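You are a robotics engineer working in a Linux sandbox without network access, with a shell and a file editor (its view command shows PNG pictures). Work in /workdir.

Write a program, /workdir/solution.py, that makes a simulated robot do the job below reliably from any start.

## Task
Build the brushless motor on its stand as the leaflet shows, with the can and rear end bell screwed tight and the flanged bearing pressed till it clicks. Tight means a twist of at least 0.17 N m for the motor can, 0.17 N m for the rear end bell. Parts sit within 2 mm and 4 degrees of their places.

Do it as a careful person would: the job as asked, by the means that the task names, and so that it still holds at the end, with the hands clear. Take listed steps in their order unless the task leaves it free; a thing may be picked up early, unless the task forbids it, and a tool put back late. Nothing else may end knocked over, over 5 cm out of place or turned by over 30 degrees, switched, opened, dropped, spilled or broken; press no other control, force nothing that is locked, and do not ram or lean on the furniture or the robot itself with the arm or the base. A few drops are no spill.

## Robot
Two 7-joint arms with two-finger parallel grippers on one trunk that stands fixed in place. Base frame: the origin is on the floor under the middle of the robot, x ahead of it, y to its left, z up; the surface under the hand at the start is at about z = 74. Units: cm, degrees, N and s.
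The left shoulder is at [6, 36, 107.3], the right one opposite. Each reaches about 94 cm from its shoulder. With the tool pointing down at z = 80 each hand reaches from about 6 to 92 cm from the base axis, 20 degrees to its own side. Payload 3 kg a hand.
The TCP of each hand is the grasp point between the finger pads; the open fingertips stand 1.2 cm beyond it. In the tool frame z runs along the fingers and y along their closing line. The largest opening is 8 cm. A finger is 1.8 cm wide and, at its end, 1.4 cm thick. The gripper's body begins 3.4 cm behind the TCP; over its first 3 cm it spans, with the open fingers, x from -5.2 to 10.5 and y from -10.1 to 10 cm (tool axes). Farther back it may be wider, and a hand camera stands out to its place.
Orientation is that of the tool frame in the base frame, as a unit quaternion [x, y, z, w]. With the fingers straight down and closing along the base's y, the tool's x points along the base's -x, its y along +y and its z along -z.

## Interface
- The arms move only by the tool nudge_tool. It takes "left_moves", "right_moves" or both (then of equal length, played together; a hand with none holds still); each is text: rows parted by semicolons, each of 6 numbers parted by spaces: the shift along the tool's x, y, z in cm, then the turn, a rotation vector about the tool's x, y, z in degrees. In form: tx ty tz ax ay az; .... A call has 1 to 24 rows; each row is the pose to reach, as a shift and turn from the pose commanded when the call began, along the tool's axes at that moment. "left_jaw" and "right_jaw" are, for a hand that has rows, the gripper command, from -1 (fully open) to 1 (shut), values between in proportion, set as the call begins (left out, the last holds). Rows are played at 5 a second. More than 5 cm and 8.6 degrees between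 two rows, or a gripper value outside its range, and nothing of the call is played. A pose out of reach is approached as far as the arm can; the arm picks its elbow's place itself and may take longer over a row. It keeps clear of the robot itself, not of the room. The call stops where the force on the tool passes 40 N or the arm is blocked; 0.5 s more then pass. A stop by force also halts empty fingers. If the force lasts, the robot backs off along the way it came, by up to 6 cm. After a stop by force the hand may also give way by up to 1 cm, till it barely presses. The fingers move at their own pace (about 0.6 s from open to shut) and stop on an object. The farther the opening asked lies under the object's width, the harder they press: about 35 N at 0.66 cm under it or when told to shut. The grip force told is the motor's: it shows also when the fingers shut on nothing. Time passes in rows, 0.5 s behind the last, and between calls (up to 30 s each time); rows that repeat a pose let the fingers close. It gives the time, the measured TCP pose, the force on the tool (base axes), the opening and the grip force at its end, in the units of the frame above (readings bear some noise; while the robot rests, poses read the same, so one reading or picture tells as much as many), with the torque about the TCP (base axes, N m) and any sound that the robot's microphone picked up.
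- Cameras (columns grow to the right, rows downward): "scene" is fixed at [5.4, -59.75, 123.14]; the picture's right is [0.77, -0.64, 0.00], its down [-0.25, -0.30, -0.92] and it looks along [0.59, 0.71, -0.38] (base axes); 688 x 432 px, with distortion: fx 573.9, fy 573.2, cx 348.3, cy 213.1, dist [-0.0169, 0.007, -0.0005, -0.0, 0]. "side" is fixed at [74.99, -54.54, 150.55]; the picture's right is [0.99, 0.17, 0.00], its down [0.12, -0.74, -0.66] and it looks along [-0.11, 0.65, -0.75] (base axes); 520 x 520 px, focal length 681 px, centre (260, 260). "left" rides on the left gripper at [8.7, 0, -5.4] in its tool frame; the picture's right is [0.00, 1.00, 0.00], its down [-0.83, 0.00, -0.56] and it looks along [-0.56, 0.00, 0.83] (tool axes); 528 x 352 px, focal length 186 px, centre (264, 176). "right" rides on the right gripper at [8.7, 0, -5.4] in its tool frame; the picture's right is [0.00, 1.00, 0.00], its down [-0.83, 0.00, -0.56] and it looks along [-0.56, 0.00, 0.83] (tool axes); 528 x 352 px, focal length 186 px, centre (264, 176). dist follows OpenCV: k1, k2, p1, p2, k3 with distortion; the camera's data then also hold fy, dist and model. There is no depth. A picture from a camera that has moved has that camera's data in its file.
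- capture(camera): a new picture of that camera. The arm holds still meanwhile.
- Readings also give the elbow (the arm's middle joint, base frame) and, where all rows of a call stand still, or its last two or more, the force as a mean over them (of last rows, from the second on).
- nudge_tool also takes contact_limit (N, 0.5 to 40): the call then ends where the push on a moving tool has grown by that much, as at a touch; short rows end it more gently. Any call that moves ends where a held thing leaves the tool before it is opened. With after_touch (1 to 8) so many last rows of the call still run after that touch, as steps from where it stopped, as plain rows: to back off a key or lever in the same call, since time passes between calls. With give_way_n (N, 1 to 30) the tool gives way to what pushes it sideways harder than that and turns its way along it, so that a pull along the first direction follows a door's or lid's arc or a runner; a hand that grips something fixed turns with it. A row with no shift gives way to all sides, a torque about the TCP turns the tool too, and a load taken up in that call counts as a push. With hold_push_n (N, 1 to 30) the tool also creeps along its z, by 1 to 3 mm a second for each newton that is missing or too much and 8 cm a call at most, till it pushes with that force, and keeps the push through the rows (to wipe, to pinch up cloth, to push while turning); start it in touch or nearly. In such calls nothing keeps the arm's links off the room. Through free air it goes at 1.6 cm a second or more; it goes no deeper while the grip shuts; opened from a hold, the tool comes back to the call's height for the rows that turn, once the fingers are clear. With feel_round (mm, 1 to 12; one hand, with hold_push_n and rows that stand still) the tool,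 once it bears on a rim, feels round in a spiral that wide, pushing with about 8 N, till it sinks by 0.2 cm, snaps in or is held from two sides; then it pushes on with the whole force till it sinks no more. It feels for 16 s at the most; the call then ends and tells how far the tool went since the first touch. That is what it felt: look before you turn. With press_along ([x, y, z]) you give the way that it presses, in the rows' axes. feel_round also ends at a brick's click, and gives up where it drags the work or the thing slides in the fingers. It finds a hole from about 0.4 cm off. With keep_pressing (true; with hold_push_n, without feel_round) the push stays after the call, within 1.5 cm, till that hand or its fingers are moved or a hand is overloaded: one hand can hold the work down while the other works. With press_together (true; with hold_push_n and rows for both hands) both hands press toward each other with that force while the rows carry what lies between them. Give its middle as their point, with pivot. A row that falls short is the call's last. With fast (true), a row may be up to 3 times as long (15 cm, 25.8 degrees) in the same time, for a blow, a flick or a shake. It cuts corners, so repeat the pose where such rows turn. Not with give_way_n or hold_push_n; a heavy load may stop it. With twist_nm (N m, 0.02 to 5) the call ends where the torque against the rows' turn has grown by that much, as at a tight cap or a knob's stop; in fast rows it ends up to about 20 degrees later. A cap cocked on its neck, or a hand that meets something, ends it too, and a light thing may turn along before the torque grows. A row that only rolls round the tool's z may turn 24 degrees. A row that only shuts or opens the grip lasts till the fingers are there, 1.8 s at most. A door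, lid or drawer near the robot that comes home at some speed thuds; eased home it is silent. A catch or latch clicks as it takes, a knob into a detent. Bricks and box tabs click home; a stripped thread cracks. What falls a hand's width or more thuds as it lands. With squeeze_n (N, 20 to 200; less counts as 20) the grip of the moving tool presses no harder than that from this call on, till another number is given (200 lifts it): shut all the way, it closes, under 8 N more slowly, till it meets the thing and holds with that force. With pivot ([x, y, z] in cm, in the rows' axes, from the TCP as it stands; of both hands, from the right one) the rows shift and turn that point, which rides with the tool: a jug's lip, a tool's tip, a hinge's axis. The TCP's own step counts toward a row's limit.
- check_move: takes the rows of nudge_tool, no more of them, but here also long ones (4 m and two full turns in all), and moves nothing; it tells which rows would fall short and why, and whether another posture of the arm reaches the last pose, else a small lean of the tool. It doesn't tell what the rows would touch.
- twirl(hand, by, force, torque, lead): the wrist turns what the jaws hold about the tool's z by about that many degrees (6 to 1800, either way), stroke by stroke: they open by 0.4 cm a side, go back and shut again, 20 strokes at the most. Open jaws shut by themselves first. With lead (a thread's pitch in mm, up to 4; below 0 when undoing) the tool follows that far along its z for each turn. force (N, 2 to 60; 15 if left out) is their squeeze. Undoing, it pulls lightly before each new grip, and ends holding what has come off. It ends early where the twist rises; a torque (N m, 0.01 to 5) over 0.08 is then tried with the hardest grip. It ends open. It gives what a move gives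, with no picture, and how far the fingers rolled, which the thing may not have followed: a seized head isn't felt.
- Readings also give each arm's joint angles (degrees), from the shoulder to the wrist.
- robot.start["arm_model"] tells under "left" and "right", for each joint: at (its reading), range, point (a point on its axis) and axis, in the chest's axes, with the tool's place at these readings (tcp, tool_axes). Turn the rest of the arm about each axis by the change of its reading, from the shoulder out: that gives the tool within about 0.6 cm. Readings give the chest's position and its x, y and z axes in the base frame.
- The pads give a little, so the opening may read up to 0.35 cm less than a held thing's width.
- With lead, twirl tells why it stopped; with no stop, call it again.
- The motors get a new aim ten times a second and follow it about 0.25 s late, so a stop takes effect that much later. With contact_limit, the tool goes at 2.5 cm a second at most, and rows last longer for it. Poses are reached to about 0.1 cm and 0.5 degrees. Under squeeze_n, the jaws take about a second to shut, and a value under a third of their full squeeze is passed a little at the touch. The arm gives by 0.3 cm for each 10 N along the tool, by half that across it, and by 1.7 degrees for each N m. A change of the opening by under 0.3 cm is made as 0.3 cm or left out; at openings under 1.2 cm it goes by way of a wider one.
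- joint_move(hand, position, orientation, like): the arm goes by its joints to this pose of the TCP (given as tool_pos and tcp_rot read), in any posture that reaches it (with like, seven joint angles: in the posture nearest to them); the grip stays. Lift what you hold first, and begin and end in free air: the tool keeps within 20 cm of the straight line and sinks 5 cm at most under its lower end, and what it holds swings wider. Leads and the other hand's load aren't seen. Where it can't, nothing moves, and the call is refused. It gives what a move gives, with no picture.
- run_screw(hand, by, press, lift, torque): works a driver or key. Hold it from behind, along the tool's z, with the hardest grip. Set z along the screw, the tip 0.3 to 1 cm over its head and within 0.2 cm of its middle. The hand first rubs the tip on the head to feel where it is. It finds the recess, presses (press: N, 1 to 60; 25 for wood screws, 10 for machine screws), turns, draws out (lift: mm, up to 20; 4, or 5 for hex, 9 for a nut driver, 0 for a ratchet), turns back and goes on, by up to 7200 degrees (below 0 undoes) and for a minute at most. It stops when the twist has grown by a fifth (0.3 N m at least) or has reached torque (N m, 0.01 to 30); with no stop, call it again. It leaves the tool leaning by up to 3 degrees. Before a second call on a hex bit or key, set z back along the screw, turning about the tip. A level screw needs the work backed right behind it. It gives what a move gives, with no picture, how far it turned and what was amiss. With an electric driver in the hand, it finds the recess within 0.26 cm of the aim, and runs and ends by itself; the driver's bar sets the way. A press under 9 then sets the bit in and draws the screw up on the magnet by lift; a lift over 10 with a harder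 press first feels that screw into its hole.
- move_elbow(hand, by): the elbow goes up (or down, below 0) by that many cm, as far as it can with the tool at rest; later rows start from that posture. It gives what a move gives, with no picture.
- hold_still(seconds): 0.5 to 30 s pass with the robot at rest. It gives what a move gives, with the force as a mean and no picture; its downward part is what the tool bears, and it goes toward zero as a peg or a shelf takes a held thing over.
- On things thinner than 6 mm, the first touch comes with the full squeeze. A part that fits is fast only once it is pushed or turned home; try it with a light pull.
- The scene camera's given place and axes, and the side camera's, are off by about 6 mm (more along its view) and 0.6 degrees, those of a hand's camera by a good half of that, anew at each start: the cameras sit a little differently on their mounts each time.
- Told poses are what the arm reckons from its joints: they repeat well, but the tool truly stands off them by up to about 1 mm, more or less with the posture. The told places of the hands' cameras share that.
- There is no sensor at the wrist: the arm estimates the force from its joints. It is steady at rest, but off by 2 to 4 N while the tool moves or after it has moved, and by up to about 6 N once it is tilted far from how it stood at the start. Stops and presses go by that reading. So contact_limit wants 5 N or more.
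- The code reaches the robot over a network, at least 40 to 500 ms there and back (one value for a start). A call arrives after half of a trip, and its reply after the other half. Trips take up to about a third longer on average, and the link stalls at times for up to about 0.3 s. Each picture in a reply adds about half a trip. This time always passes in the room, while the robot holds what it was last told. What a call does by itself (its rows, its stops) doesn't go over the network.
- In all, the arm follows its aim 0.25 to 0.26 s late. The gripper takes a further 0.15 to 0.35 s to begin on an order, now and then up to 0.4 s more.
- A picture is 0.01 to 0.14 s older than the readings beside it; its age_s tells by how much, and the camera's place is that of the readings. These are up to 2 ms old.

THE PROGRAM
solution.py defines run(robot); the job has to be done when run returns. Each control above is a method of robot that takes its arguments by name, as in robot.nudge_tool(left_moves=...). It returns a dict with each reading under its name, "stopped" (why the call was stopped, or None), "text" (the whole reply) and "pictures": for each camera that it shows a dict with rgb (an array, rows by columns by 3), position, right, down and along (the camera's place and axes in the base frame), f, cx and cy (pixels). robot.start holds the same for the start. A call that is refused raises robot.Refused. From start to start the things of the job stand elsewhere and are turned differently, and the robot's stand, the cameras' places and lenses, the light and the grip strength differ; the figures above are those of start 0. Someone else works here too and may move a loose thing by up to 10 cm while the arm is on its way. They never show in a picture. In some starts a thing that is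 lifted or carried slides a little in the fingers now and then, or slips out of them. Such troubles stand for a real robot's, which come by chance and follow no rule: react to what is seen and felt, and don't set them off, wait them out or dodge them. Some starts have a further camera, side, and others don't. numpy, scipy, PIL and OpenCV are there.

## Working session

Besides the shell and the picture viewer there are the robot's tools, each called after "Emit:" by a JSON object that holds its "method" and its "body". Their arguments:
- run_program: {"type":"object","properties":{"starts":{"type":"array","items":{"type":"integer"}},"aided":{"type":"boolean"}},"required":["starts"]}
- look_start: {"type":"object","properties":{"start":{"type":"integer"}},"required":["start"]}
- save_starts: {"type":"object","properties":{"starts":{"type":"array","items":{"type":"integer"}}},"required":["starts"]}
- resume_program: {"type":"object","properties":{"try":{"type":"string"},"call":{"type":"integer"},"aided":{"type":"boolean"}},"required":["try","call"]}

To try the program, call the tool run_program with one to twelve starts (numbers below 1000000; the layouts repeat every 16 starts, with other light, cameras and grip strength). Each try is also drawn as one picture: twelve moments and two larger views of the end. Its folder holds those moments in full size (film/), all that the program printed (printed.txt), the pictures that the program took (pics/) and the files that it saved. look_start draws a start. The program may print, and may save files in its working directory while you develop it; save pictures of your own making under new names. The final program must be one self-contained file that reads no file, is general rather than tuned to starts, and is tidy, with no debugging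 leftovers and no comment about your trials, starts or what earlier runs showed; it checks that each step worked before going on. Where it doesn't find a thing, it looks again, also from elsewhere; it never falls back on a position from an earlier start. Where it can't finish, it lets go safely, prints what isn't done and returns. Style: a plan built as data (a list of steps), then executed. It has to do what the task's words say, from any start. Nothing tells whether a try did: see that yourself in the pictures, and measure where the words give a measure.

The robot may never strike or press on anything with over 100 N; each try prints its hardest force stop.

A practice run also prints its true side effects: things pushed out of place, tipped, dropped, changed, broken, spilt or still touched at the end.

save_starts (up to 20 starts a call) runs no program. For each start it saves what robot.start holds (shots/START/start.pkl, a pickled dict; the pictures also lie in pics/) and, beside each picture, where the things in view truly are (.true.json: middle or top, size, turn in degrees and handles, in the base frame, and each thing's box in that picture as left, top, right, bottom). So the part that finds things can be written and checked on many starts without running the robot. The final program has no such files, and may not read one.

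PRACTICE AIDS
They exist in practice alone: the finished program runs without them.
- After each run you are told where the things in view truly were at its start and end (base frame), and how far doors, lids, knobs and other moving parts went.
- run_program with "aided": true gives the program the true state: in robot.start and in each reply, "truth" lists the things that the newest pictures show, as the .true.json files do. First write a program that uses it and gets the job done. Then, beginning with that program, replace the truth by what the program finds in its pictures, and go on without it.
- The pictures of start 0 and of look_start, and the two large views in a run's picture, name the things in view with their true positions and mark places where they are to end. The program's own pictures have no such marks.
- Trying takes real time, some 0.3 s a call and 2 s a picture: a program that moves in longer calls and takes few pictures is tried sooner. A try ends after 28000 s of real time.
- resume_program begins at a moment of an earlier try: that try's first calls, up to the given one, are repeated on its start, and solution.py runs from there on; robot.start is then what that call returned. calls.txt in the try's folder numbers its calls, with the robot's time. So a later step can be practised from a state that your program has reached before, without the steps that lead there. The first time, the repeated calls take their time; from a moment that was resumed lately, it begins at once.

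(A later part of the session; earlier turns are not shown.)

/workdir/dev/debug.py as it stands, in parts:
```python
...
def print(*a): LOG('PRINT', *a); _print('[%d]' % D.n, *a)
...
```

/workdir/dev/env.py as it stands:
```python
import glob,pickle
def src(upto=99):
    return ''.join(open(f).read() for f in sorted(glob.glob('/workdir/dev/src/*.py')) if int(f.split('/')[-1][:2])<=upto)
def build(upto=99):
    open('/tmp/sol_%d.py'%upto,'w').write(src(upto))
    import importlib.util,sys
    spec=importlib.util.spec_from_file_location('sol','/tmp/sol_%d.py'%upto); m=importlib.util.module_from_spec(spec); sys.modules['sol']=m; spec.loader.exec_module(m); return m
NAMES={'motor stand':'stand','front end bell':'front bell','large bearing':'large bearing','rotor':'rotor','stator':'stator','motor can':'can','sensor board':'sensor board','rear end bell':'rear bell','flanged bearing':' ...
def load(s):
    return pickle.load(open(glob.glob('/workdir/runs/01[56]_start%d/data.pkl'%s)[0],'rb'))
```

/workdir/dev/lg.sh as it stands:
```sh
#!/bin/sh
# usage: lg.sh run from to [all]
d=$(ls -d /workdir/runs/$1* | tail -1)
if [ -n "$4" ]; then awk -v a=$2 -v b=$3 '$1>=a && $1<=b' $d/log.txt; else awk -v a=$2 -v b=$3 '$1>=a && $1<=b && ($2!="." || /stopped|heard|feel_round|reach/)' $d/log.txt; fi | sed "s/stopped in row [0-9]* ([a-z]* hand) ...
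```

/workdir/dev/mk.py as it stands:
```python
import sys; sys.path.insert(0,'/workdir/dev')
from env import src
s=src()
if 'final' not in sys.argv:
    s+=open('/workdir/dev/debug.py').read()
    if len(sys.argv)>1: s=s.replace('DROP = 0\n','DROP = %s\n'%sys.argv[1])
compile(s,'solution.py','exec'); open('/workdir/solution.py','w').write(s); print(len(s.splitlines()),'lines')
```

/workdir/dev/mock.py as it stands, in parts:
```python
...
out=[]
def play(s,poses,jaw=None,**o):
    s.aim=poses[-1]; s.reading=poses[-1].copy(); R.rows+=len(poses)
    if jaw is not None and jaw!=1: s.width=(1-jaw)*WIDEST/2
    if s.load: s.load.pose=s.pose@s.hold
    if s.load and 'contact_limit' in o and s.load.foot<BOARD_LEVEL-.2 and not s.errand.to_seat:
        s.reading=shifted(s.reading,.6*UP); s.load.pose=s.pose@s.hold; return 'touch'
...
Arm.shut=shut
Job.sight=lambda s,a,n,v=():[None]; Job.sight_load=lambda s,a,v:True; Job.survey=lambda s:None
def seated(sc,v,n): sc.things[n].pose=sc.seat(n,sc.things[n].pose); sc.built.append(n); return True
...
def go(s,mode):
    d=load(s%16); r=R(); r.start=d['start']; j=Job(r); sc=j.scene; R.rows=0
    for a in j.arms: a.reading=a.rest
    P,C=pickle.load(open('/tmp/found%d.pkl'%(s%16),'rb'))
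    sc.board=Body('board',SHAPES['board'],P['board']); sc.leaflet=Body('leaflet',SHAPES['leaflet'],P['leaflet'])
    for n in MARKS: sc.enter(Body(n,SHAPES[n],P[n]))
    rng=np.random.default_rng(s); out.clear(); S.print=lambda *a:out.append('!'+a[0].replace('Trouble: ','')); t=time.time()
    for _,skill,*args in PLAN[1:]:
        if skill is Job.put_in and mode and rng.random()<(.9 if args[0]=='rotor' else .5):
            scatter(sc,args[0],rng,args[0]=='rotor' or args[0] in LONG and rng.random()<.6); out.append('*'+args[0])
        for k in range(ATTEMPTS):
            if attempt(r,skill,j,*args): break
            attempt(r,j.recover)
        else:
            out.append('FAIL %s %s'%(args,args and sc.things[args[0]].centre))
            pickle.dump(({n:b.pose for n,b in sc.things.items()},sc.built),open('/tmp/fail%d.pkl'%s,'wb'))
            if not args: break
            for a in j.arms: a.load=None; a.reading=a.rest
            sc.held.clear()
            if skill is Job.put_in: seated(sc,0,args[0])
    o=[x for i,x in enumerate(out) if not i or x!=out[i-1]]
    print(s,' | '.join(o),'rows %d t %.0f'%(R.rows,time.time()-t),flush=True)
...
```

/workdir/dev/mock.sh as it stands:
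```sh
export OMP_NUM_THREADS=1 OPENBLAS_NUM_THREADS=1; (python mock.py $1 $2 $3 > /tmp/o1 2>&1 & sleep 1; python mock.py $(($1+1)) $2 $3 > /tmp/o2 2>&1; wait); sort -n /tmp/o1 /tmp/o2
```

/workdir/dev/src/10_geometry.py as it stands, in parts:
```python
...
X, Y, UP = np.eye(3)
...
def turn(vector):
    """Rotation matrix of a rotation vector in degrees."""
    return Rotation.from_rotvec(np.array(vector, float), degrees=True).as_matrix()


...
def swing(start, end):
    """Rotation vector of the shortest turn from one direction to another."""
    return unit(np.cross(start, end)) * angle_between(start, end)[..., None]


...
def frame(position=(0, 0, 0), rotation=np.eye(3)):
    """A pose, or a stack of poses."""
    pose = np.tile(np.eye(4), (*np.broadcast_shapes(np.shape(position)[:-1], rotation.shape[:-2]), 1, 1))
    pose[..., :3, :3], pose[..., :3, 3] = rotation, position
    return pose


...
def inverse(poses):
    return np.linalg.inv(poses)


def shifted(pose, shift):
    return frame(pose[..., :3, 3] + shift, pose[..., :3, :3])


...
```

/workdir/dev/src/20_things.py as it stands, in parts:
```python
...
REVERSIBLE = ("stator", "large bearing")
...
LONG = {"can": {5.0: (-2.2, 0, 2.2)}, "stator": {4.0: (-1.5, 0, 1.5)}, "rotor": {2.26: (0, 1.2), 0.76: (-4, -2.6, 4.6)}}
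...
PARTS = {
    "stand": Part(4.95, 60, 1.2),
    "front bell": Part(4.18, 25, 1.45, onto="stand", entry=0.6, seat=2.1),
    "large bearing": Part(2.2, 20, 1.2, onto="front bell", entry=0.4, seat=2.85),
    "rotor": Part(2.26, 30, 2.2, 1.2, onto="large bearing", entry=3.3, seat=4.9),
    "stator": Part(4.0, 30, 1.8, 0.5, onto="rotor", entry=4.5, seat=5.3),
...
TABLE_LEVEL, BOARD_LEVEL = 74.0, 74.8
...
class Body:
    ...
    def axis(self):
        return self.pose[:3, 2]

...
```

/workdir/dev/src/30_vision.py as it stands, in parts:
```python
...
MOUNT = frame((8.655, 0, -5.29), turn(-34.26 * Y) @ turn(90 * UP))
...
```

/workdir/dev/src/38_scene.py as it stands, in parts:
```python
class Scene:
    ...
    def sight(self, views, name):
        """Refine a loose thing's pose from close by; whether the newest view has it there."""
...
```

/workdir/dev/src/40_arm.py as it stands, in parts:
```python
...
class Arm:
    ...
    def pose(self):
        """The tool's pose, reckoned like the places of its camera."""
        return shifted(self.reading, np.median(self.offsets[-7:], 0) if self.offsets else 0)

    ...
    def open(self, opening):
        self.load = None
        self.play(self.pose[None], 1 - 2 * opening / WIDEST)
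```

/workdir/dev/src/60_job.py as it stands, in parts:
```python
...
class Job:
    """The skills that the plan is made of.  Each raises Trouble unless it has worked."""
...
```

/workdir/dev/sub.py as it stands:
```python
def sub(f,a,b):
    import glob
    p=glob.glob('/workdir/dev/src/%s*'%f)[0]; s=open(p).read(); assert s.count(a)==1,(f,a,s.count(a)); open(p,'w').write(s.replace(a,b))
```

```bash
cd /workdir/dev; export OMP_NUM_THREADS=1 OPENBLAS_NUM_THREADS=1; (python t24.py 034 > /tmp/a.txt 2>&1 &  sleep 1; python t24.py 028 029 031 > /tmp/b.txt 2>&1; wait); cat /tmp/a.txt /tmp/b.txt | awk '{print}' | cut -c1-110
python - <<'EOF'
s=open('mock.py').read()
s=s.replace("args[0]=='rotor' or args[0] in LONG and rng.random()<.6)","args[0]=='rotor' or args[0] in LONG and rng.random()<.6 or args[0] not in (*LONG,'sensor board') and rng.random()<.3)")
s=s.replace("""    if s.load and 'contact_limit' in o""","""    if s.load and 'contact_limit' in o and not s.errand.to_seat and s.load.name not in LONG and .3<abs(s.load.axis[2])<.97:
        return 'touch'
    if s.load and 'contact_limit' in o""")
s=s.replace("""Job.sight=lambda s,a,n,v=():[None];""","""def sight(s,a,n,v=()):
    b=s.scene.things[n]
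    if n not in LONG and n not in s.scene.held and .3<abs(b.axis[2])<.97:
        b.pose=frame(b.centre,turn(swing(b.axis,UP*np.sign(b.axis[2])))@b.pose[:3,:3]); b.pose=shifted(b.pose,(BOARD_LEVEL-b.foot)*UP); out.append('toppled')
    return [None]
Job.sight=sight;""")
open('mock.py','w').write(s)
EOF
ls /tmp/found*.pkl | wc -l
```

```text
034_start0 37 6 front bell err [-0.08 -0.12  0.03] tilt 0 true tilt 0 5s
034_start0 108 6 large bearing err [ 0.02 -0.15  0.04] tilt 0 true tilt 0 2s
034_start0 160 6 rotor err [-0.05 -0.06 -0.03] tilt 89 true tilt 90 4s
034_start0 230 6 stator err [-0.02 -0.1   0.04] tilt 0 true tilt 0 2s
034_start0 281 6 can err [-0.09 -0.07  0.81] tilt 0 true tilt 180 2s
034_start0 540 6 flanged bearing err [-0.07 -0.04  0.05] tilt 0 true tilt 0 7s
034_start1 39 6 front bell err [-0.12 -0.06  0.11] tilt 0 true tilt 0 7s
034_start1 97 6 large bearing NOT FOUND true tilt 90 3s
034_start2 34 6 front bell err [ 0.08 -0.1  -0.09] tilt 0 true tilt 0 5s
034_start2 86 6 large bearing err [ 0.    0.07 -0.01] tilt 0 true tilt 0 2s
034_start2 136 6 rotor err [-0.05 -0.11 -0.08] tilt 90 true tilt 90 2s
034_start2 210 6 can err [ 0.14 -0.01 -0.14] tilt 93 true tilt 90 2s
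034_start2 509 6 flanged bearing err [-0.08 -0.09  0.71] tilt 78 true tilt 0 7s
034_start3 53 6 large bearing err [ 0.06  0.16 -0.11] tilt 19 true tilt 22 2s
034_start3 365 6 flanged bearing err [-0.   -0.03  0.02] tilt 0 true tilt 0 7s
034_start4 113 6 can err [ 0.16  0.1  -0.1 ] tilt 91 true tilt 90 2s
034_start4 269 6 sensor board err [ 0.02 -0.06  0.01] tilt 23 true tilt 22 4s
034_start4 325 6 rear bell err [-0.03 -0.01 -0.01] tilt 0 true tilt 0 2s
034_start4 422 6 flanged bearing err [-0.06 -0.03  0.02] tilt 0 true tilt 0 8s
034_start5 35 6 front bell err [-0.09 -0.06  0.02] tilt 180 true tilt 180 4s
034_start5 110 6 large bearing err [-0.03 -0.07  0.03] tilt 0 true tilt 0 2s
034_start5 199 6 can err [ 0.07 -0.08  0.03] tilt 90 true tilt 90 2s
028_start13 200 6 sensor board err [ 0.13  0.02 -0.46] tilt 180 true tilt 0 2s
028_start15 36 6 front bell err [ 0.08 -0.06 -0.  ] tilt 0 true tilt 0 6s
029_start17 72 6 rotor err [0.12 0.04 0.03] tilt 0 true tilt 0 3s
029_start23 127 6 rotor err [ 0.18 -0.04  0.02] tilt 0 true tilt 0 2s
029_start23 341 6 rear bell err [ 0.07 -0.08  0.02] tilt 0 true tilt 0 2s
031_start27 34 6 front bell err [0.01 0.01 0.02] tilt 0 true tilt 0 4s
16
```

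```bash
cd /workdir/dev; timeout 570 sh mock.sh 16 32 1 | cut -c1-600
```

```text
16 *large bearing | large bearing l p90 0>50 | toppled | *rotor | rotor r p90 6>0 | rotor l p60 30>60S | *stator | can r p90 6>0 | can l p60 30>60 | *sensor board rows 1211 t 39
17 *large bearing | *rotor | rotor r p45 45>45S | *can | can r p135 45>45 | can r p60 30>60 | *flanged bearing rows 1050 t 23
18 *front bell | front bell l p180 0>0 | *rotor | rotor l p90 6>0 | rotor l p60 30>60S | *stator | *can | can l p60 30>60 | *sensor board | sensor board r p165 15>15 | *rear bell rows 1385 t 40
19 *front bell | front bell r p180 0>0 | *rotor | rotor l p60 30>60S | *can | can l p90 0>0 | can l p60 30>60 | *rear bell | !there is no way to take the rear bell | FAIL ['rear bell'] [86.1 -9.1 76.5] | !the fingers did not close on the rear bell | FAIL ['rear bell'] [59.5 -8.  85.8] rows 1264 t 42
20 *front bell | front bell r p180 0>0 | *rotor | rotor l p60 30>60S | can l p90 13>0 | can l p60 30>60 | *sensor board | sensor board r p180 0>0 | *rear bell | !there is no way to take the rear bell | FAIL ['rear bell'] [59.9 -7.  77.3] | !the fingers did not close on the rear bell | FAIL ['rear bell'] [50.2 -9.  85.8] | *flanged bearing | flanged bearing r p165 15>15 rows 1628 t 59
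21 *rotor | rotor l p90 0>0 | rotor l p60 30>60S | *stator | can l p90 24>0 | can l p45 45>45 | *sensor board | sensor board r p165 15>15 | *rear bell | rear bell r p75 16>35 | toppled | *flanged bearing | flanged bearing l p180 0>0 rows 1492 t 46
22 *front bell | front bell l p90 0>50 | toppled | *large bearing | *rotor | rotor l p90 0>0 | rotor l p45 45>45S | stator r p75 18>15 | stator r p60 30>60 | can r p90 1>0 | can r p45 45>45 | *sensor board | *rear bell rows 1222 t 56
23 stand r p15 15>15 | *rotor | rotor l p90 0>0 | rotor l p60 30>60S | stator l p30 12>30S | can l p30 59>30S rows 913 t 26
24 *front bell | front bell l p165 15>15 | *large bearing | *rotor | rotor l p90 0>0 | rotor r p45 45>45S | *stator | can r p60 33>60 | *sensor board | sensor board r p165 15>15 rows 1371 t 28
25 *front bell | !there is no way to take the front bell | FAIL ['front bell'] [67.3  7.5 77.3] | *rotor | rotor l p60 30>60S | *can | can l p60 31>60 | *flanged bearing | flanged bearing r p60 30>20 | toppled rows 869 t 34
26 *front bell | front bell l p90 12>51 | toppled | *rotor | rotor l p60 30>60S | stator l p60 31>60 | *can rows 894 t 14
27 toppled | *large bearing | large bearing l p75 16>35 | toppled | *rotor | rotor l p60 30>60S | *stator | *can | can r p60 30>60 | *sensor board | *flanged bearing | flanged bearing r p180 0>0 rows 1154 t 23
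28 *rotor | rotor l p90 0>0 | rotor r p60 30>60S | can r p60 29>60 | *rear bell | *flanged bearing | flanged bearing l p180 0>0 rows 1229 t 38
29 *front bell | front bell r p180 0>0 | *large bearing | large bearing l p75 15>35 | toppled | *rotor | rotor l p90 6>0 | rotor r p60 30>60S | *stator | *can | can l p60 31>60 | *flanged bearing rows 1266 t 39
30 *front bell | front bell l p180 0>0 | *rotor | rotor l p90 0>0 | rotor r p45 45>45S | can l p60 33>60 | *sensor board | sensor board r p180 0>0 | *flanged bearing | flanged bearing r p180 0>0 rows 1626 t 37
31 *large bearing | *rotor | rotor l p90 6>0 | rotor r p60 30>60S | *stator | stator l p60 31>60 | can l p60 33>60 | *sensor board | *rear bell | *flanged bearing rows 1094 t 30
```

```bash
cd /workdir/dev; cat > p.py <<'EOF'
from sub import sub
sub('35','''                    upset = body.axis[2] < -0.7 and name not in REVERSIBLE or abs(body.axis[2]) < 0.7 and name not in LONG
                    found.append(((0.3 if upset else 1) * score * length * (share - least) ** 3, body))
''','''                    found.append((plausibility(body) * score * length * (share - least) ** 3, body))
''')
sub('35','''def first_guesses(''','''def plausibility(body):
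    """Things seldom lie upside down, and flat ones hardly ever stand on their rims."""
    if abs(body.axis[2]) < 0.7:
        return 1 if body.name in LONG else 0.05
    return 1 if body.axis[2] > 0 or body.name in REVERSIBLE else 0.3


def first_guesses(''')
EOF
python p.py; python mk.py 0.5; cat sum.py
```

```text
2063 lines
"""summary of a batch of runs"""
import sys,glob,re
for d in sorted(glob.glob('/workdir/runs/%s*'%sys.argv[1])):
    try: L=open(d+'/log.txt').read().splitlines()
    except Exception: continue
    step=''; ev=[]; fmax=0
    for l in L:
        n=l.split()[0]
        if '=====' in l and 'recover' not in l: step=' '.join(l.split()[2:-2]).replace('put_in ','')
        if 'feel_round' in l: ev.append('%s:feel(%s)'%(n,step))
        if 'LOST' in l: ev.append('%s:lost(%s)'%(n,l.split('LOST ')[1]))
        if 'thud' in l or 'crack' in l: ev.append('%s:%s'%(n,'thud' if 'thud' in l else 'CRACK'))
        if 'reach' in l: ev.append('%s:reach'%n)
        if 'stopped' in l and 'TOUCH' not in l and 'torque' not in l: ev.append('%s:STOP'%n)
    print(d.split('/')[-1],' '.join(ev))
```

Emit:
{"method": "run_program", "body": {"starts": [6,7,8,9,10,11], "aided": true}}

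```text
start 6: the program ran to its end; ended at 1080 s after 484 calls; force stops 0; side effects: none; picture: runs/035_start6/film.png
truly, at the start (base frame, cm): motor stand middle [66.6, -1.3, 76.7], turned 11.0 degrees; front end bell middle [57.0, -7.5, 75.6], turned -176.0 degrees; large bearing middle [74.0, 14.8, 75.7], turned -90.0 degrees; rotor middle [64.4, 7.4, 79.8], turned -90.0 degrees; stator middle [82.7, -7.8, 76.0], turned 89.0 degrees; sensor board middle [73.7, -19.2, 75.9], turned -90.0 degrees; motor can middle [56.8, 4.9, 77.3], turned -83.0 degrees; rear end bell middle [60.7, 15.7, 75.7], turned -35.0 degrees; flanged bearing middle [64.2, -19.1, 75.7], turned -90.0 degrees; blue parts board middle [66.3, -2.1, 75.6], turned -90.0 degrees
truly, at the end (base frame, cm): motor stand middle [66.7, -1.4, 76.7], turned 11.0 degrees; front end bell middle [66.6, -1.4, 78.8], turned -172.0 degrees; large bearing middle [66.6, -1.4, 79.5], turned -99.0 degrees; rotor middle [66.7, -1.4, 81.6], turned -95.0 degrees; stator middle [66.7, -1.4, 82.0], turned 35.0 degrees; sensor board middle [66.7, -1.4, 85.5], turned -70.0 degrees; motor can middle [66.6, -1.4, 82.1], turned -81.0 degrees; rear end bell middle [66.6, -1.4, 85.5], turned -124.0 degrees; flanged bearing middle [66.6, -1.4, 86.5], turned -96.0 degrees
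[99] Trouble: the stator slipped out of the fingers (injected)
[130] Trouble: the stator slipped out of the fingers
[176] Trouble: the can slipped out of the fingers (injected)
[289] Trouble: the sensor board slipped out of the fingers (injected)
[343] Trouble: the rear bell slipped out of the fingers (injected)
[484] The motor is built.

start 7: the program ran to its end; ended at 1205 s after 578 calls; force stops 2, the hardest at 40 N; side effects: none; picture: runs/035_start7/film.png
truly, at the start (base frame, cm): motor stand middle [80.2, -6.2, 76.7], turned -140.0 degrees; front end bell middle [60.6, -3.7, 75.6], turned 180.0 degrees; large bearing middle [76.2, 15.2, 75.7], turned -90.0 degrees; rotor middle [66.7, 7.7, 79.8], turned -90.0 degrees; stator middle [84.1, 14.8, 76.9], turned 100.0 degrees; sensor board middle [76.2, -18.8, 75.9], turned -90.0 degrees; motor can middle [58.3, 6.9, 77.3], turned -16.0 degrees; rear end bell middle [67.6, -2.3, 75.7], turned 174.0 degrees; flanged bearing middle [66.7, -18.8, 75.7], turned -90.0 degrees; blue parts board middle [68.7, -1.8, 75.6], turned -90.0 degrees
truly, at the end (base frame, cm): motor stand middle [76.5, -8.4, 76.7], turned -141.0 degrees; front end bell middle [76.5, -8.3, 78.8], turned -143.0 degrees; large bearing middle [76.5, -8.3, 79.5], turned -62.0 degrees; rotor middle [76.5, -8.3, 81.6], turned -91.0 degrees; stator middle [76.6, -8.3, 82.0], turned 6.0 degrees; sensor board middle [76.5, -8.3, 85.5], turned -91.0 degrees; motor can middle [76.5, -8.3, 82.1], turned -154.0 degrees; rear end bell middle [76.5, -8.3, 85.5], turned -166.0 degrees; flanged bearing middle [76.5, -8.3, 86.5], turned -90.0 degrees
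[80] Trouble: the large bearing does not sit right
[95] Trouble: the fingers did not close on the large bearing
[151] Trouble: the stator slipped out of the fingers (injected)
[221] Trouble: the can slipped out of the fingers (injected)
[386] Trouble: the sensor board slipped out of the fingers (injected)
[578] The motor is built.

start 8: the program ran to its end; ended at 1040 s after 507 calls; force stops 0; side effects: none; picture: runs/035_start8/film.png
truly, at the start (base frame, cm): motor stand middle [55.4, -4.2, 76.7], turned 45.0 degrees; front end bell middle [80.6, 8.0, 75.3], turned -154.0 degrees; large bearing middle [71.4, 16.2, 75.7], turned -80.0 degrees; rotor middle [63.3, 7.2, 79.8], turned -80.0 degrees; stator middle [57.9, 15.7, 77.2], turned -107.0 degrees; sensor board middle [77.2, -17.3, 75.9], turned -80.0 degrees; motor can middle [70.7, 4.8, 77.3], turned 142.0 degrees; rear end bell middle [57.0, -15.1, 75.7], turned -66.0 degrees; flanged bearing middle [67.8, -18.9, 75.7], turned -80.0 degrees; blue parts board middle [66.9, -1.9, 75.6], turned -80.0 degrees
truly, at the end (base frame, cm): motor stand middle [55.4, -4.2, 76.7], turned 40.0 degrees; front end bell middle [55.4, -4.1, 78.8], turned -142.0 degrees; large bearing middle [55.4, -4.2, 79.5], turned -81.0 degrees; rotor middle [55.4, -4.2, 81.6], turned -83.0 degrees; stator middle [55.4, -4.1, 82.0], turned -108.0 degrees; sensor board middle [55.4, -4.2, 85.5], turned -84.0 degrees; motor can middle [55.4, -4.1, 82.1], turned -62.0 degrees; rear end bell middle [55.4, -4.1, 85.5], turned 37.0 degrees; flanged bearing middle [55.4, -4.1, 86.5], turned -81.0 degrees
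[34] Trouble: the front bell slipped out of the fingers
[166] Trouble: the can slipped out of the fingers (injected)
[300] Trouble: the sensor board slipped out of the fingers (injected)
[345] Trouble: the rear bell slipped out of the fingers (injected)
[367] Trouble: the rear bell lies otherwise than it seemed to
[507] The motor is built.

start 9: the program ran to its end; ended at 330 s after 119 calls; force stops 0; side effects: none; picture: runs/035_start9/film.png
truly, at the start (base frame, cm): motor stand middle [46.7, -5.8, 76.7], turned 72.0 degrees; front end bell middle [74.2, 11.8, 75.6], turned -27.0 degrees; large bearing middle [69.0, 20.4, 75.7], turned -98.0 degrees; rotor middle [58.5, 14.4, 79.8], turned -98.0 degrees; stator middle [66.0, 12.6, 77.2], turned 78.0 degrees; sensor board middle [64.1, -13.2, 75.9], turned -98.0 degrees; motor can middle [73.7, 1.2, 77.1], turned -30.0 degrees; rear end bell middle [51.9, 9.3, 75.7], turned -4.0 degrees; flanged bearing middle [54.7, -11.8, 75.7], turned -98.0 degrees; blue parts board middle [59.1, 4.7, 75.6], turned -98.0 degrees; motor leaflet middle [89.5, 2.5, 87.3], turned -89.0 degrees
truly, at the end (base frame, cm): motor stand middle [46.7, -5.8, 76.7], turned 72.0 degrees; front end bell middle [46.6, -5.8, 78.8], turned -108.0 degrees; large bearing middle [46.6, -5.8, 79.5], turned -101.0 degrees; rotor middle [58.5, 14.4, 79.8], turned -98.0 degrees; stator middle [66.0, 12.6, 77.2], turned 78.0 degrees; sensor board middle [64.1, -13.2, 75.9], turned -98.0 degrees; motor can middle [73.7, 1.2, 77.1], turned -30.0 degrees; rear end bell middle [51.9, 9.3, 75.7], turned -4.0 degrees; flanged bearing middle [54.7, -11.8, 75.7], turned -98.0 degrees
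[34] Trouble: the front bell slipped out of the fingers (injected)
[90] Trouble: the large bearing does not sit right
[103] Trouble: the fingers did not close on the large bearing
[105] Trouble: there is no way to take the large bearing
[107] Trouble: there is no way to take the large bearing
[109] Trouble: there is no way to take the large bearing
[111] Trouble: the left arm did not get where it was going
[111] Trouble: there is no way to take the large bearing
[113] Trouble: the left arm did not get where it was going
[113] Trouble: there is no way to take the large bearing
[115] Trouble: the left arm did not get where it was going
[115] Trouble: there is no way to take the large bearing
[117] Trouble: the left arm did not get where it was going
[119] Not done: put in the large bearing; put in the rotor; lower the stator over it; put on the motor can; screw the motor can tight; lay the sensor board on; put on the rear end bell; screw the rear end bell tight; put in the flanged bearing; press the flanged bearing till it clicks; take the hands away

start 10: the program ran to its end; ended at 1031 s after 506 calls; force stops 0; side effects: none; picture: runs/035_start10/film.png
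truly, at the start (base frame, cm): motor stand middle [73.2, 5.1, 76.7], turned -30.0 degrees; front end bell middle [57.6, 29.6, 75.6], turned 176.0 degrees; large bearing middle [75.4, 30.3, 75.7], turned -97.0 degrees; rotor middle [65.1, 24.0, 79.8], turned -97.0 degrees; stator middle [68.9, 39.9, 76.0], turned -1.0 degrees; sensor board middle [71.3, -3.4, 75.9], turned -97.0 degrees; motor can middle [80.5, 23.1, 77.3], turned -175.0 degrees; rear end bell middle [60.9, 8.7, 75.7], turned -79.0 degrees; flanged bearing middle [61.9, -2.3, 75.7], turned -97.0 degrees; blue parts board middle [65.9, 14.3, 75.6], turned -97.0 degrees; motor leaflet middle [96.2, 14.1, 87.3], turned -93.0 degrees
truly, at the end (base frame, cm): motor stand middle [73.1, 5.0, 76.7], turned -31.0 degrees; front end bell middle [73.1, 5.0, 78.8], turned 147.0 degrees; large bearing middle [73.1, 5.0, 79.5], turned -97.0 degrees; rotor middle [73.1, 4.9, 81.6], turned 31.0 degrees; stator middle [73.1, 4.9, 82.0], turned 164.0 degrees; sensor board middle [73.2, 4.9, 85.5], turned -94.0 degrees; motor can middle [73.1, 5.0, 82.1], turned 114.0 degrees; rear end bell middle [73.1, 5.0, 85.5], turned -84.0 degrees; flanged bearing middle [73.1, 5.0, 86.5], turned -102.0 degrees
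[35] Trouble: the front bell slipped out of the fingers (injected)
[105] Trouble: the rotor slipped out of the fingers (injected)
[172] Trouble: the stator slipped out of the fingers (injected)
[240] Trouble: the can slipped out of the fingers (injected)
[506] The motor is built.

start 11: the program ran to its end; ended at 972 s after 436 calls; force stops 0; side effects: none; picture: runs/035_start11/film.png
truly, at the start (base frame, cm): motor stand middle [67.2, -3.4, 76.7], turned -2.0 degrees; front end bell middle [57.6, 16.2, 75.5], turned 90.0 degrees; large bearing middle [72.2, 12.2, 75.7], turned -89.0 degrees; rotor middle [62.8, 4.4, 79.8], turned -89.0 degrees; stator middle [54.5, 2.1, 77.2], turned 49.0 degrees; sensor board middle [72.9, -21.8, 75.9], turned -89.0 degrees; motor can middle [68.7, -14.2, 77.3], turned 107.0 degrees; rear end bell middle [57.8, -9.6, 75.7], turned 103.0 degrees; flanged bearing middle [63.4, -22.0, 75.7], turned -89.0 degrees; blue parts board middle [65.0, -5.0, 75.6], turned -89.0 degrees
truly, at the end (base frame, cm): motor stand middle [67.4, -3.3, 76.7], turned -3.0 degrees; front end bell middle [67.4, -3.3, 78.8], turned 175.0 degrees; large bearing middle [67.4, -3.3, 79.5], turned -90.0 degrees; rotor middle [67.4, -3.3, 81.6], turned -96.0 degrees; stator middle [67.5, -3.3, 82.0], turned 46.0 degrees; sensor board middle [67.4, -3.3, 85.5], turned -87.0 degrees; motor can middle [67.4, -3.3, 82.1], turned -49.0 degrees; rear end bell middle [67.4, -3.3, 85.5], turned 110.0 degrees; flanged bearing middle [67.4, -3.3, 86.5], turned -84.0 degrees
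[38] Trouble: the front bell slipped out of the fingers (injected)
[133] Trouble: the can slipped out of the fingers (injected)
[254] Trouble: the sensor board slipped out of the fingers (injected)
[289] Trouble: the sensor board does not sit right
[436] The motor is built.
```

```bash
cd /workdir/dev; W=200 sh lg.sh 035_start9 52 119 all | grep -v "^[0-9]* \. . rows [0-9]* {} " | head -70; W=200 sh lg.sh 035_start7 60 125 | head -50
```

```text
52 seek: lost set()
52 PICK front bell right pitch 0 lean 0 to [46.73 -5.78 79.37] True
53 . r rows 15 {right_jaw: -0.49} [59.07, -0.46, 92.07] f [0.5, -0.6, 0.9] mz -0.01 w 6.01  
54 . r rows 15 {right_jaw: -0.49} [56.88, 0.69, 83.02] f [0.2, 0.1, 0.0] mz 0.05 w 6.01  
55 sight True front bell est [57. 0.67 75.61] tilt 0.0 ERR [-0. -0.03 0.01] tt 0 [0.94/254]
56 . r rows 6 {cl: 8} [56.96, 0.76, 80.06] f [0.4, -0.4, 0.9] mz 0.07 w 6.01  
57 sight True front bell est [56.99 0.67 75.63] tilt 0.0 ERR [-0.01 -0.03 0.03] tt 0 [0.95/221]
58 . r rows 6 {cl: 8} [57.04, 0.67, 77.13] f [0.6, -0.6, 0.6] mz -0.01 w 6.01  
59 sight True front bell est [56.99 0.68 75.64] tilt 0.0 ERR [-0.01 -0.02 0.04] tt 0 [0.95/215]
61 . r rows 1 {squeeze_n: 25, right_jaw: 1} [56.92, 0.72, 77.11] f [0.5, -1.2, 0.4] mz 0.02 w 4.02  
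64 motor True stand est [46.73 -5.78 76.75] tilt 0.0 ERR [0.03 0.02 0.05] tt 0 [0.71/168]
64 load front bell est [46.73 -5.72 83.44] tilt 0.3 ERR [ 0.03 -0.02 0.04] tt 0 hold [-0. 0. 1.44] [0.93/159]
65 . r rows 7 {cl: 6} [46.69, -5.69, 81.9] f [-0.4, 0.6, -0.2] mz 0.01 w 4.02  
66 motor True stand est [46.69 -5.83 76.76] tilt 0.0 ERR [-0.01 -0.03 0.06] tt 0 [0.52/100]
66 load front bell est [46.69 -5.76 80.44] tilt 0.5 ERR [-0.01 -0.06 0.04] tt 0 hold [0.05 0.03 1.45] [0.94/160]
67 . r rows 2 {cl: 6} [46.68, -5.72, 81.23] f [1.1, 0.1, 1.4] mz 0.07 w 4.02  
68 . r rows 6 {cl: 6} [46.69, -5.79, 80.29] f [1.2, 0.9, 1.9] mz 0.03 w 4.02  TOUCH; 
69 . r rows 1 {right_jaw: -0.49} [46.69, -5.8, 80.28] f [1.3, 0.7, 1.9] mz 0.03 w 6.02  
71 motor True stand est [46.69 -5.83 76.75] tilt 0.0 ERR [-0.01 -0.03 0.05] tt 0 [0.70/119]
71 SEATED True front bell est [46.69 -5.83 78.85] tilt 0.0 ERR [-0.01 -0.03 0.05] tt 0 [0.91/241] [46.7, -5.8, 78.8]
71 ===== put_in large bearing cpu 54
71 PICK large bearing left pitch 0 lean 0 to [46.69 -5.83 80.1 ] True
72 . r rows 18 {right_jaw: -1.0} [39.92, -40.05, 103.9] f [0.4, -0.1, 0.6] mz -0.07 w 7.99  
73 . l rows 15 {left_jaw: 0.0} [59.84, 26.68, 99.21] f [0.1, 0.6, -0.3] mz 0.17 w 3.96  
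74 . l rows 14 {left_jaw: 0.0} [69.15, 20.39, 82.96] f [0.0, -0.3, -0.5] mz 0.17 w 3.96  
75 sight True large bearing est [69.05 20.49 75.74] tilt 0.0 ERR [0.05 0.09 0.04] tt 0 [0.77/251]
76 . l rows 7 {cl: 8} [69.05, 20.47, 80.01] f [-0.4, 0.0, -0.1] mz 0.05 w 3.96  
77 sight True large bearing est [69.04 20.49 75.75] tilt 0.0 ERR [0.04 0.09 0.05] tt 0 [0.81/299]
78 . l rows 7 {cl: 8} [68.99, 20.41, 76.91] f [-0.3, 0.3, 0.3] mz 0.05 w 3.96  
79 sight True large bearing est [69.04 20.49 75.77] tilt 0.0 ERR [0.04 0.09 0.07] tt 0 [0.79/344]
80 . l rows 1 {squeeze_n: 20, left_jaw: 1} [68.99, 20.4, 76.91] f [-0.3, 0.3, -0.1] mz 0.04 w 2.09  
83 motor True front bell est [46.77 -5.81 78.9 ] tilt 0.0 ERR [ 0.07 -0.01 0.1 ] tt 0 [0.33/124, 0.74/251]
83 load large bearing est [46.63 -5.79 84.04] tilt 0.7 ERR [-0.07 0.01 -0.06] tt 1 hold [-0.05 0. 1.23] [0.79/299]
84 . l rows 6 {cl: 6} [46.72, -5.87, 82.26] f [0.1, 0.4, 0.9] mz 0.08 w 2.09  
85 motor True front bell est [46.79 -5.79 78.9 ] tilt 0.0 ERR [0.09 0.01 0.1 ] tt 0 [0.39/116, 0.72/180]
85 load large bearing est [46.61 -5.84 81. ] tilt 1.0 ERR [-0.09 -0.04 -0.1 ] tt 0 hold [-0.16 -0.02 1.27] [0.92/300]
86 . l rows 2 {cl: 6} [46.95, -5.8, 81.62] f [0.6, 0.1, 0.1] mz -0.11 w 2.09  
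87 . l rows 5 {cl: 6} [46.92, -5.8, 80.97] f [-0.1, -0.6, -1.2] mz -0.03 w 2.09  TOUCH; 
88 . l rows 1 {left_jaw: 0.0} [46.93, -5.8, 80.98] f [0.0, -0.6, -1.1] mz -0.01 w 3.99  
90 motor True front bell est [46.75 -5.8 78.89] tilt 0.0 ERR [0.05 0. 0.09] tt 0 [0.40/127, 0.72/259]
90 SEATED False large bearing est [46.71 -5.82 79.56] tilt 6.8 ERR [-0.29 -0.02 -0.24] tt 14 [0.66/232] [47.0, -5.8, 79.8]
90 PRINT Trouble: the large bearing does not sit right
90 ===== recover cpu 57
91 . l rows 1 {left_jaw: -0.3} [46.96, -5.81, 86.98] f [0.0, 0.5, -0.1] mz 0.03 w 5.19  
92 ===== put_in large bearing cpu 57
92 PICK large bearing left pitch 45 lean 38 to [63.84 -4.55 75.14] False
93 . l rows 17 {left_jaw: 0.0} [49.33, -5.68, 93.0] f [0.9, 0.9, -0.9] mz -0.06 w 3.89  
94 . l rows 16 {left_jaw: 0.0} [50.91, -5.47, 86.0] f [0.7, 2.0, -0.9] mz -0.05 w 3.89  
95 sight True large bearing est [46.92 -5.75 79.16] tilt 0.0 ERR [-0.08 0.05 -0.64] tt 14 [0.83/231]
96 . l rows 7 {cl: 8} [49.65, -5.38, 82.89] f [1.3, 1.6, -1.5] mz 0.04 w 3.89  
97 sight True large bearing est [46.92 -5.76 79.08] tilt 0.0 ERR [-0.08 0.04 -0.72] tt 14 [0.79/283]
98 . l rows 7 {cl: 8} [47.63, -5.7, 80.78] f [1.1, 2.0, 0.4] mz 0.14 w 3.93  
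99 sight True large bearing est [46.91 -5.74 79.29] tilt 0.0 ERR [ 0.11 0.06 -0.51] tt 12 [0.74/353]
102 . l rows 1 {squeeze_n: 20, left_jaw: 1} [47.93, -5.64, 81.31] f [1.0, 1.4, 0.6] mz -0.18 w 0.0  the held thing left the tool; the commanded pose is now the measured one
103 . l rows 1 {left_jaw: 0.0} [47.93, -5.64, 81.3] f [0.2, 1.2, -1.0] mz -0.16 w 4.0  
103 PRINT Trouble: the fingers did not close on the large bearing
103 ===== recover cpu 68
104 . l rows 1 {left_jaw: -0.3} [47.93, -5.64, 81.31] f [0.2, 1.2, -1.0] mz -0.16 w 5.19  
105 ===== put_in large bearing cpu 68
105 PRINT Trouble: there is no way to take the large bearing
105 ===== recover cpu 78
106 . l rows 1 {left_jaw: -0.6} [52.08, -4.93, 85.49] f [0.8, 1.4, -1.0] mz -0.05 w 6.4  
107 ===== put_in large bearing cpu 78
107 PRINT Trouble: there is no way to take the large bearing
107 ===== recover cpu 88
108 . l rows 1 {left_jaw: -0.9} [56.28, -4.27, 89.76] f [-1.5, 0.8, -1.3] mz -0.22 w 7.6  
109 ===== put_in large bearing cpu 88
109 PRINT Trouble: there is no way to take the large bearing
109 ===== recover cpu 97
110 . l rows 1 {left_jaw: -1.0} [60.44, -3.65, 94.01] f [-0.2, 1.7, -1.1] mz -0.02 w 7.99  
62 motor True stand est [76.36 -8.35 76.67] tilt 0.4 ERR [ 0.06 0.05 -0.03] tt 0 [0.62/117]
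62 SEATED True front bell est [76.36 -8.35 78.77] tilt 0.0 ERR [ 0.06 0.05 -0.03] tt 0 [0.71/249] [76.3, -8.4, 78.8]
62 ===== put_in large bearing cpu 46
62 PICK large bearing left pitch 15 lean 15 to [76.36 -8.35 80.02] True
65 sight True large bearing est [76.18 15.32 75.74] tilt 0.0 ERR [-0.02 0.12 0.04] tt 0 [0.80/241]
67 sight True large bearing est [76.18 15.31 75.74] tilt 0.0 ERR [-0.02 0.11 0.04] tt 0 [0.82/275]
69 sight True large bearing est [76.17 15.33 75.77] tilt 0.0 ERR [-0.03 0.13 0.07] tt 0 [0.78/320]
73 motor True front bell est [76.21 -8.25 78.82] tilt 0.0 ERR [-0.09 0.15 0.02] tt 0 [0.56/120, 0.85/228]
73 load large bearing est [76.51 -8.53 83.8 ] tilt 0.5 ERR [ 0.01 0.07 -0.1 ] tt 0 hold [ 0.47 -0.03 1.33] [0.83/270]
75 motor True front bell est [76.2 -8.23 78.85] tilt 0.0 ERR [-0.1 0.17 0.05] tt 0 [0.41/121, 0.93/199]
75 load large bearing est [76.34 -8.27 80.94] tilt 0.3 ERR [ 0.14 0.03 -0.06] tt 0 hold [ 0.34 -0.03 1.38] [0.88/280]
77 . l rows 5 {cl: 6} [76.3, -8.38, 81.09] f [1.0, -0.3, 0.2] mz 0.08 w 2.1  TOUCH; 
80 motor True front bell est [76.21 -8.25 78.83] tilt 0.0 ERR [-0.09 0.15 0.03] tt 0 [0.64/123, 0.87/231]
80 SEATED False large bearing est [76.3 -8.32 79.6 ] tilt 8.1 ERR [ 0.2 -0.12 -0.2 ] tt 14 [0.73/205] [76.1, -8.2, 79.8]
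80 PRINT Trouble: the large bearing does not sit right
80 ===== recover cpu 51
82 ===== put_in large bearing cpu 51
82 PICK large bearing right pitch 15 lean 7 to [76.21 -8.25 80.08] True
87 sight True large bearing est [76.37 -8.3 79.97] tilt 0.0 ERR [ 0.27 -0.1 0.17] tt 14 [0.77/275]
89 sight True large bearing est [76.47 -8.39 80.23] tilt 0.0 ERR [ 0.37 -0.19 0.43] tt 14 [0.76/327]
91 sight True large bearing est [76.4 -8.34 80.04] tilt 0.0 ERR [ 0.3 -0.14 0.24] tt 14 [0.68/370]
95 PRINT Trouble: the fingers did not close on the large bearing
95 ===== recover cpu 55
97 ===== put_in large bearing cpu 55
97 PICK large bearing right pitch 0 lean 0 to [76.21 -8.25 80.08] True
100 sight True large bearing est [76.2 -8.23 80.08] tilt 0.0 ERR [ 0.1 -0.03 0.28] tt 14 [0.44/273]
102 sight True large bearing est [76.49 -8.36 79.32] tilt 0.0 ERR [ 0.39 -0.16 -0.48] tt 14 [0.57/270]
104 sight True large bearing est [76.34 -8.28 79.52] tilt 0.0 ERR [ 0.24 -0.08 -0.28] tt 14 [0.46/303]
107 . r rows 1 {squeeze_n: 20, right_jaw: 1} [76.12, -8.32, 80.87] f [-0.2, 0.3, 1.7] mz -0.15 w 2.18  stops so far: 1, the hardest at 40 N | the force on the tool passed its limit at 40 N (the readin
110 motor True front bell est [76.32 -8.35 78.81] tilt 0.0 ERR [0.02 0.05 0.01] tt 0 [0.71/119, 0.84/259]
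110 load large bearing est [76.25 -8.31 83.89] tilt 0.3 ERR [ 0.15 -0.01 -0.11] tt 1 hold [-0.15 0. 1.27] [0.85/304]
112 motor True front bell est [76.31 -8.36 78.82] tilt 0.0 ERR [0.01 0.04 0.02] tt 0 [0.62/113, 0.87/190]
112 load large bearing est [76.42 -8.37 80.94] tilt 0.4 ERR [ 0.22 -0.07 -0.16] tt 1 hold [-0.26 0.01 1.33] [0.92/301]
115 . r rows 1 {right_jaw: 0.0} [75.94, -8.21, 80.87] f [-0.3, -0.8, 1.8] mz -0.01 w 3.42  stops so far: 2, the hardest at 40 N | the force on the tool passed its limit at 40 N (the readings are from 
117 motor True front bell est [76.31 -8.34 78.82] tilt 0.0 ERR [0.01 0.06 0.02] tt 0 [0.70/119, 0.83/266]
117 SEATED True large bearing est [76.31 -8.34 79.57] tilt 0.0 ERR [0.01 0.06 0.07] tt 0 [0.85/246] [76.3, -8.4, 79.5]
117 ===== put_in rotor cpu 58
117 PICK rotor right pitch 0 lean 0 to [76.31 -8.34 82.12] True
119 sight True rotor est [66.78 7.76 79.8 ] tilt 0.0 ERR [ 0.08 0.06 -0. ] tt 0 [0.86/123]
121 sight True rotor est [66.78 7.77 79.79] tilt 0.0 ERR [ 0.08 0.07 -0.01] tt 0 [0.84/135]
123 sight True rotor est [66.77 7.77 79.79] tilt 0.0 ERR [ 0.07 0.07 -0.01] tt 0 [0.90/126]
```

```bash
cd /workdir/dev; cat > t29.py <<'EOF'
"""errors in the tool frame by part"""
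from pm import *
import re,collections
A=collections.defaultdict(list)
for pat in sys.argv[1:]:
  for d in sorted(glob.glob('/workdir/runs/%s*'%pat)):
    L=open(d+'/log.txt').read().splitlines(); last={}; k=0; step=''
    for l in L:
        m=re.match(r'(\d+) (sight True|motor True|load) (.*?) est \[(.*?)\] tilt (\S+) ERR \[(.*?)\] true tilt (\d+)',l)
        if '=====' in l: step=' '.join(l.split()[2:-2]); k=0
        if 'PICK' in l: seat=l.endswith('True'); k=0
        if not m or not step.startswith('put_in') : continue
        n=int(m[1]); T=pickle.load(open(d+'/v%03d.pkl'%n,'rb'))['told']@inverse(MOUNT); e=np.array(m[6].split(),float)@T[:3,:3]
        last[m[2]]=(e,int(m[7]))
        if m[2]=='load' and seat and T[2,2]<-.9 and 'sight True' in last and 'motor True' in last and last['sight True'][1]<3:
            k+=1
            A[m[3],k].append(np.r_[last['sight True'][0],e,last['motor True'][0],e-last['motor True'][0],last['sight True'][0]-last['motor True'][0]])
print('                        sight             load              motor             load-motor        sight-motor')
for n in PARTS:
    for k in (1,2):
        a=np.array(A[n,k])
        if len(a): print('%-15s %d %2d'%(n,k,len(a)),' | '.join(' '.join('%5.2f'%x for x in r) for r in a.mean(0).reshape(-1,3))); print(' '*20,' | '.join(' '.join('%5.2f'%x for x in r) for r in a.std(0).reshape(-1,3)))
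EOF
python t29.py 028 029 031 034 035
```

```text
                        sight             load              motor             load-motor        sight-motor
front bell      1 26  0.02  0.03 -0.04 |  0.00  0.01 -0.03 |  0.01  0.01 -0.02 | -0.00 -0.00 -0.01 |  0.01  0.02 -0.02
                      0.07  0.08  0.04 |  0.08  0.08  0.05 |  0.07  0.08  0.02 |  0.05  0.04  0.05 |  0.08  0.07  0.03
front bell      2 26  0.02  0.03 -0.04 |  0.06  0.01 -0.06 |  0.01  0.02 -0.02 |  0.06 -0.01 -0.03 |  0.01  0.01 -0.01
                      0.07  0.08  0.04 |  0.09  0.09  0.05 |  0.08  0.09  0.02 |  0.05  0.05  0.05 |  0.08  0.08  0.03
large bearing   1 28 -0.02 -0.01 -0.05 | -0.06 -0.02  0.03 |  0.04 -0.01 -0.07 | -0.10 -0.02  0.10 | -0.06 -0.00  0.02
                      0.08  0.10  0.04 |  0.11  0.09  0.05 |  0.08  0.09  0.03 |  0.06  0.05  0.04 |  0.05  0.06  0.03
large bearing   2 28 -0.02 -0.01 -0.05 | -0.10 -0.02  0.04 |  0.05 -0.01 -0.08 | -0.15 -0.01  0.12 | -0.07 -0.00  0.03
                      0.08  0.10  0.04 |  0.10  0.09  0.05 |  0.08  0.09  0.03 |  0.07  0.05  0.05 |  0.05  0.06  0.03
rotor           1 25  0.01  0.00 -0.01 |  0.02 -0.00 -0.07 |  0.03  0.00 -0.08 | -0.01 -0.00  0.01 | -0.02  0.00  0.08
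                      0.09  0.10  0.01 |  0.09  0.09  0.06 |  0.09  0.10  0.02 |  0.06  0.04  0.05 |  0.04  0.04  0.02
rotor           2 25  0.01  0.00 -0.01 |  0.04  0.01 -0.05 |  0.05 -0.00 -0.12 | -0.01  0.01  0.06 | -0.04  0.00  0.11
                      0.09  0.10  0.01 |  0.07  0.09  0.06 |  0.09  0.10  0.03 |  0.04  0.04  0.04 |  0.04  0.04  0.03
stator          1 26 -0.06 -0.00  0.02 | -0.06 -0.01 -0.01 | -0.03  0.00 -0.02 | -0.03 -0.01  0.01 | -0.03 -0.01  0.04
                      0.09  0.09  0.03 |  0.09  0.09  0.05 |  0.09  0.08  0.02 |  0.04  0.04  0.04 |  0.05  0.04  0.02
stator          2 26 -0.06 -0.00  0.02 | -0.08 -0.01  0.02 | -0.02  0.00 -0.03 | -0.07 -0.02  0.05 | -0.04 -0.00  0.05
                      0.09  0.09  0.03 |  0.09  0.09  0.07 |  0.09  0.08  0.02 |  0.06  0.04  0.06 |  0.05  0.04  0.03
can             1 19 -0.02  0.01 -0.06 | -0.03 -0.01 -0.01 |  0.02  0.01 -0.00 | -0.04 -0.02 -0.00 | -0.03 -0.01 -0.05
                      0.09  0.07  0.04 |  0.09  0.09  0.06 |  0.11  0.08  0.06 |  0.07  0.03  0.07 |  0.05  0.04  0.06
can             2 18 -0.02  0.00 -0.06 | -0.01 -0.00 -0.01 | -0.00  0.01 -0.01 | -0.01 -0.01 -0.00 | -0.01 -0.01 -0.05
                      0.09  0.07  0.04 |  0.10  0.07  0.05 |  0.11  0.08  0.02 |  0.07  0.04  0.05 |  0.06  0.03  0.05
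sensor board    1 25 -0.00 -0.00 -0.05 | -0.11 -0.01  0.07 |  0.02  0.01  0.05 | -0.13 -0.02  0.02 | -0.02 -0.01 -0.10
                      0.08  0.06  0.04 |  0.07  0.05  0.07 |  0.08  0.06  0.04 |  0.06  0.05  0.06 |  0.04  0.04  0.04
sensor board    2 25 -0.00 -0.00 -0.05 | -0.13 -0.00  0.09 |  0.02  0.01  0.03 | -0.15 -0.01  0.06 | -0.02 -0.01 -0.08
                      0.08  0.06  0.04 |  0.07  0.07  0.06 |  0.07  0.06  0.05 |  0.06  0.05  0.06 |  0.04  0.04  0.05
rear bell       1 18  0.02 -0.00 -0.04 | -0.00 -0.00 -0.04 | -0.00  0.01  0.07 | -0.00 -0.01 -0.11 |  0.02 -0.01 -0.10
                      0.07  0.06  0.04 |  0.07  0.07  0.06 |  0.06  0.06  0.04 |  0.05  0.04  0.04 |  0.04  0.05  0.02
rear bell       2 18  0.02 -0.00 -0.04 |  0.02  0.01 -0.02 | -0.00  0.01  0.06 |  0.03 -0.00 -0.08 |  0.03 -0.01 -0.10
                      0.07  0.06  0.04 |  0.07  0.06  0.07 |  0.06  0.06  0.05 |  0.06  0.05  0.06 |  0.05  0.05  0.04
flanged bearing 1 22  0.03  0.02 -0.05 | -0.01  0.01  0.00 |  0.04 -0.01 -0.04 | -0.05  0.02  0.04 | -0.02  0.03 -0.01
                      0.10  0.08  0.02 |  0.10  0.06  0.05 |  0.09  0.08  0.05 |  0.06  0.04  0.05 |  0.06  0.04  0.05
flanged bearing 2 22  0.03  0.02 -0.05 | -0.09  0.01  0.07 |  0.05 -0.01 -0.04 | -0.14  0.02  0.11 | -0.02  0.02 -0.01
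                      0.10  0.08  0.02 |  0.09  0.07  0.04 |  0.09  0.08  0.06 |  0.06  0.04  0.05 |  0.06  0.03  0.05
```

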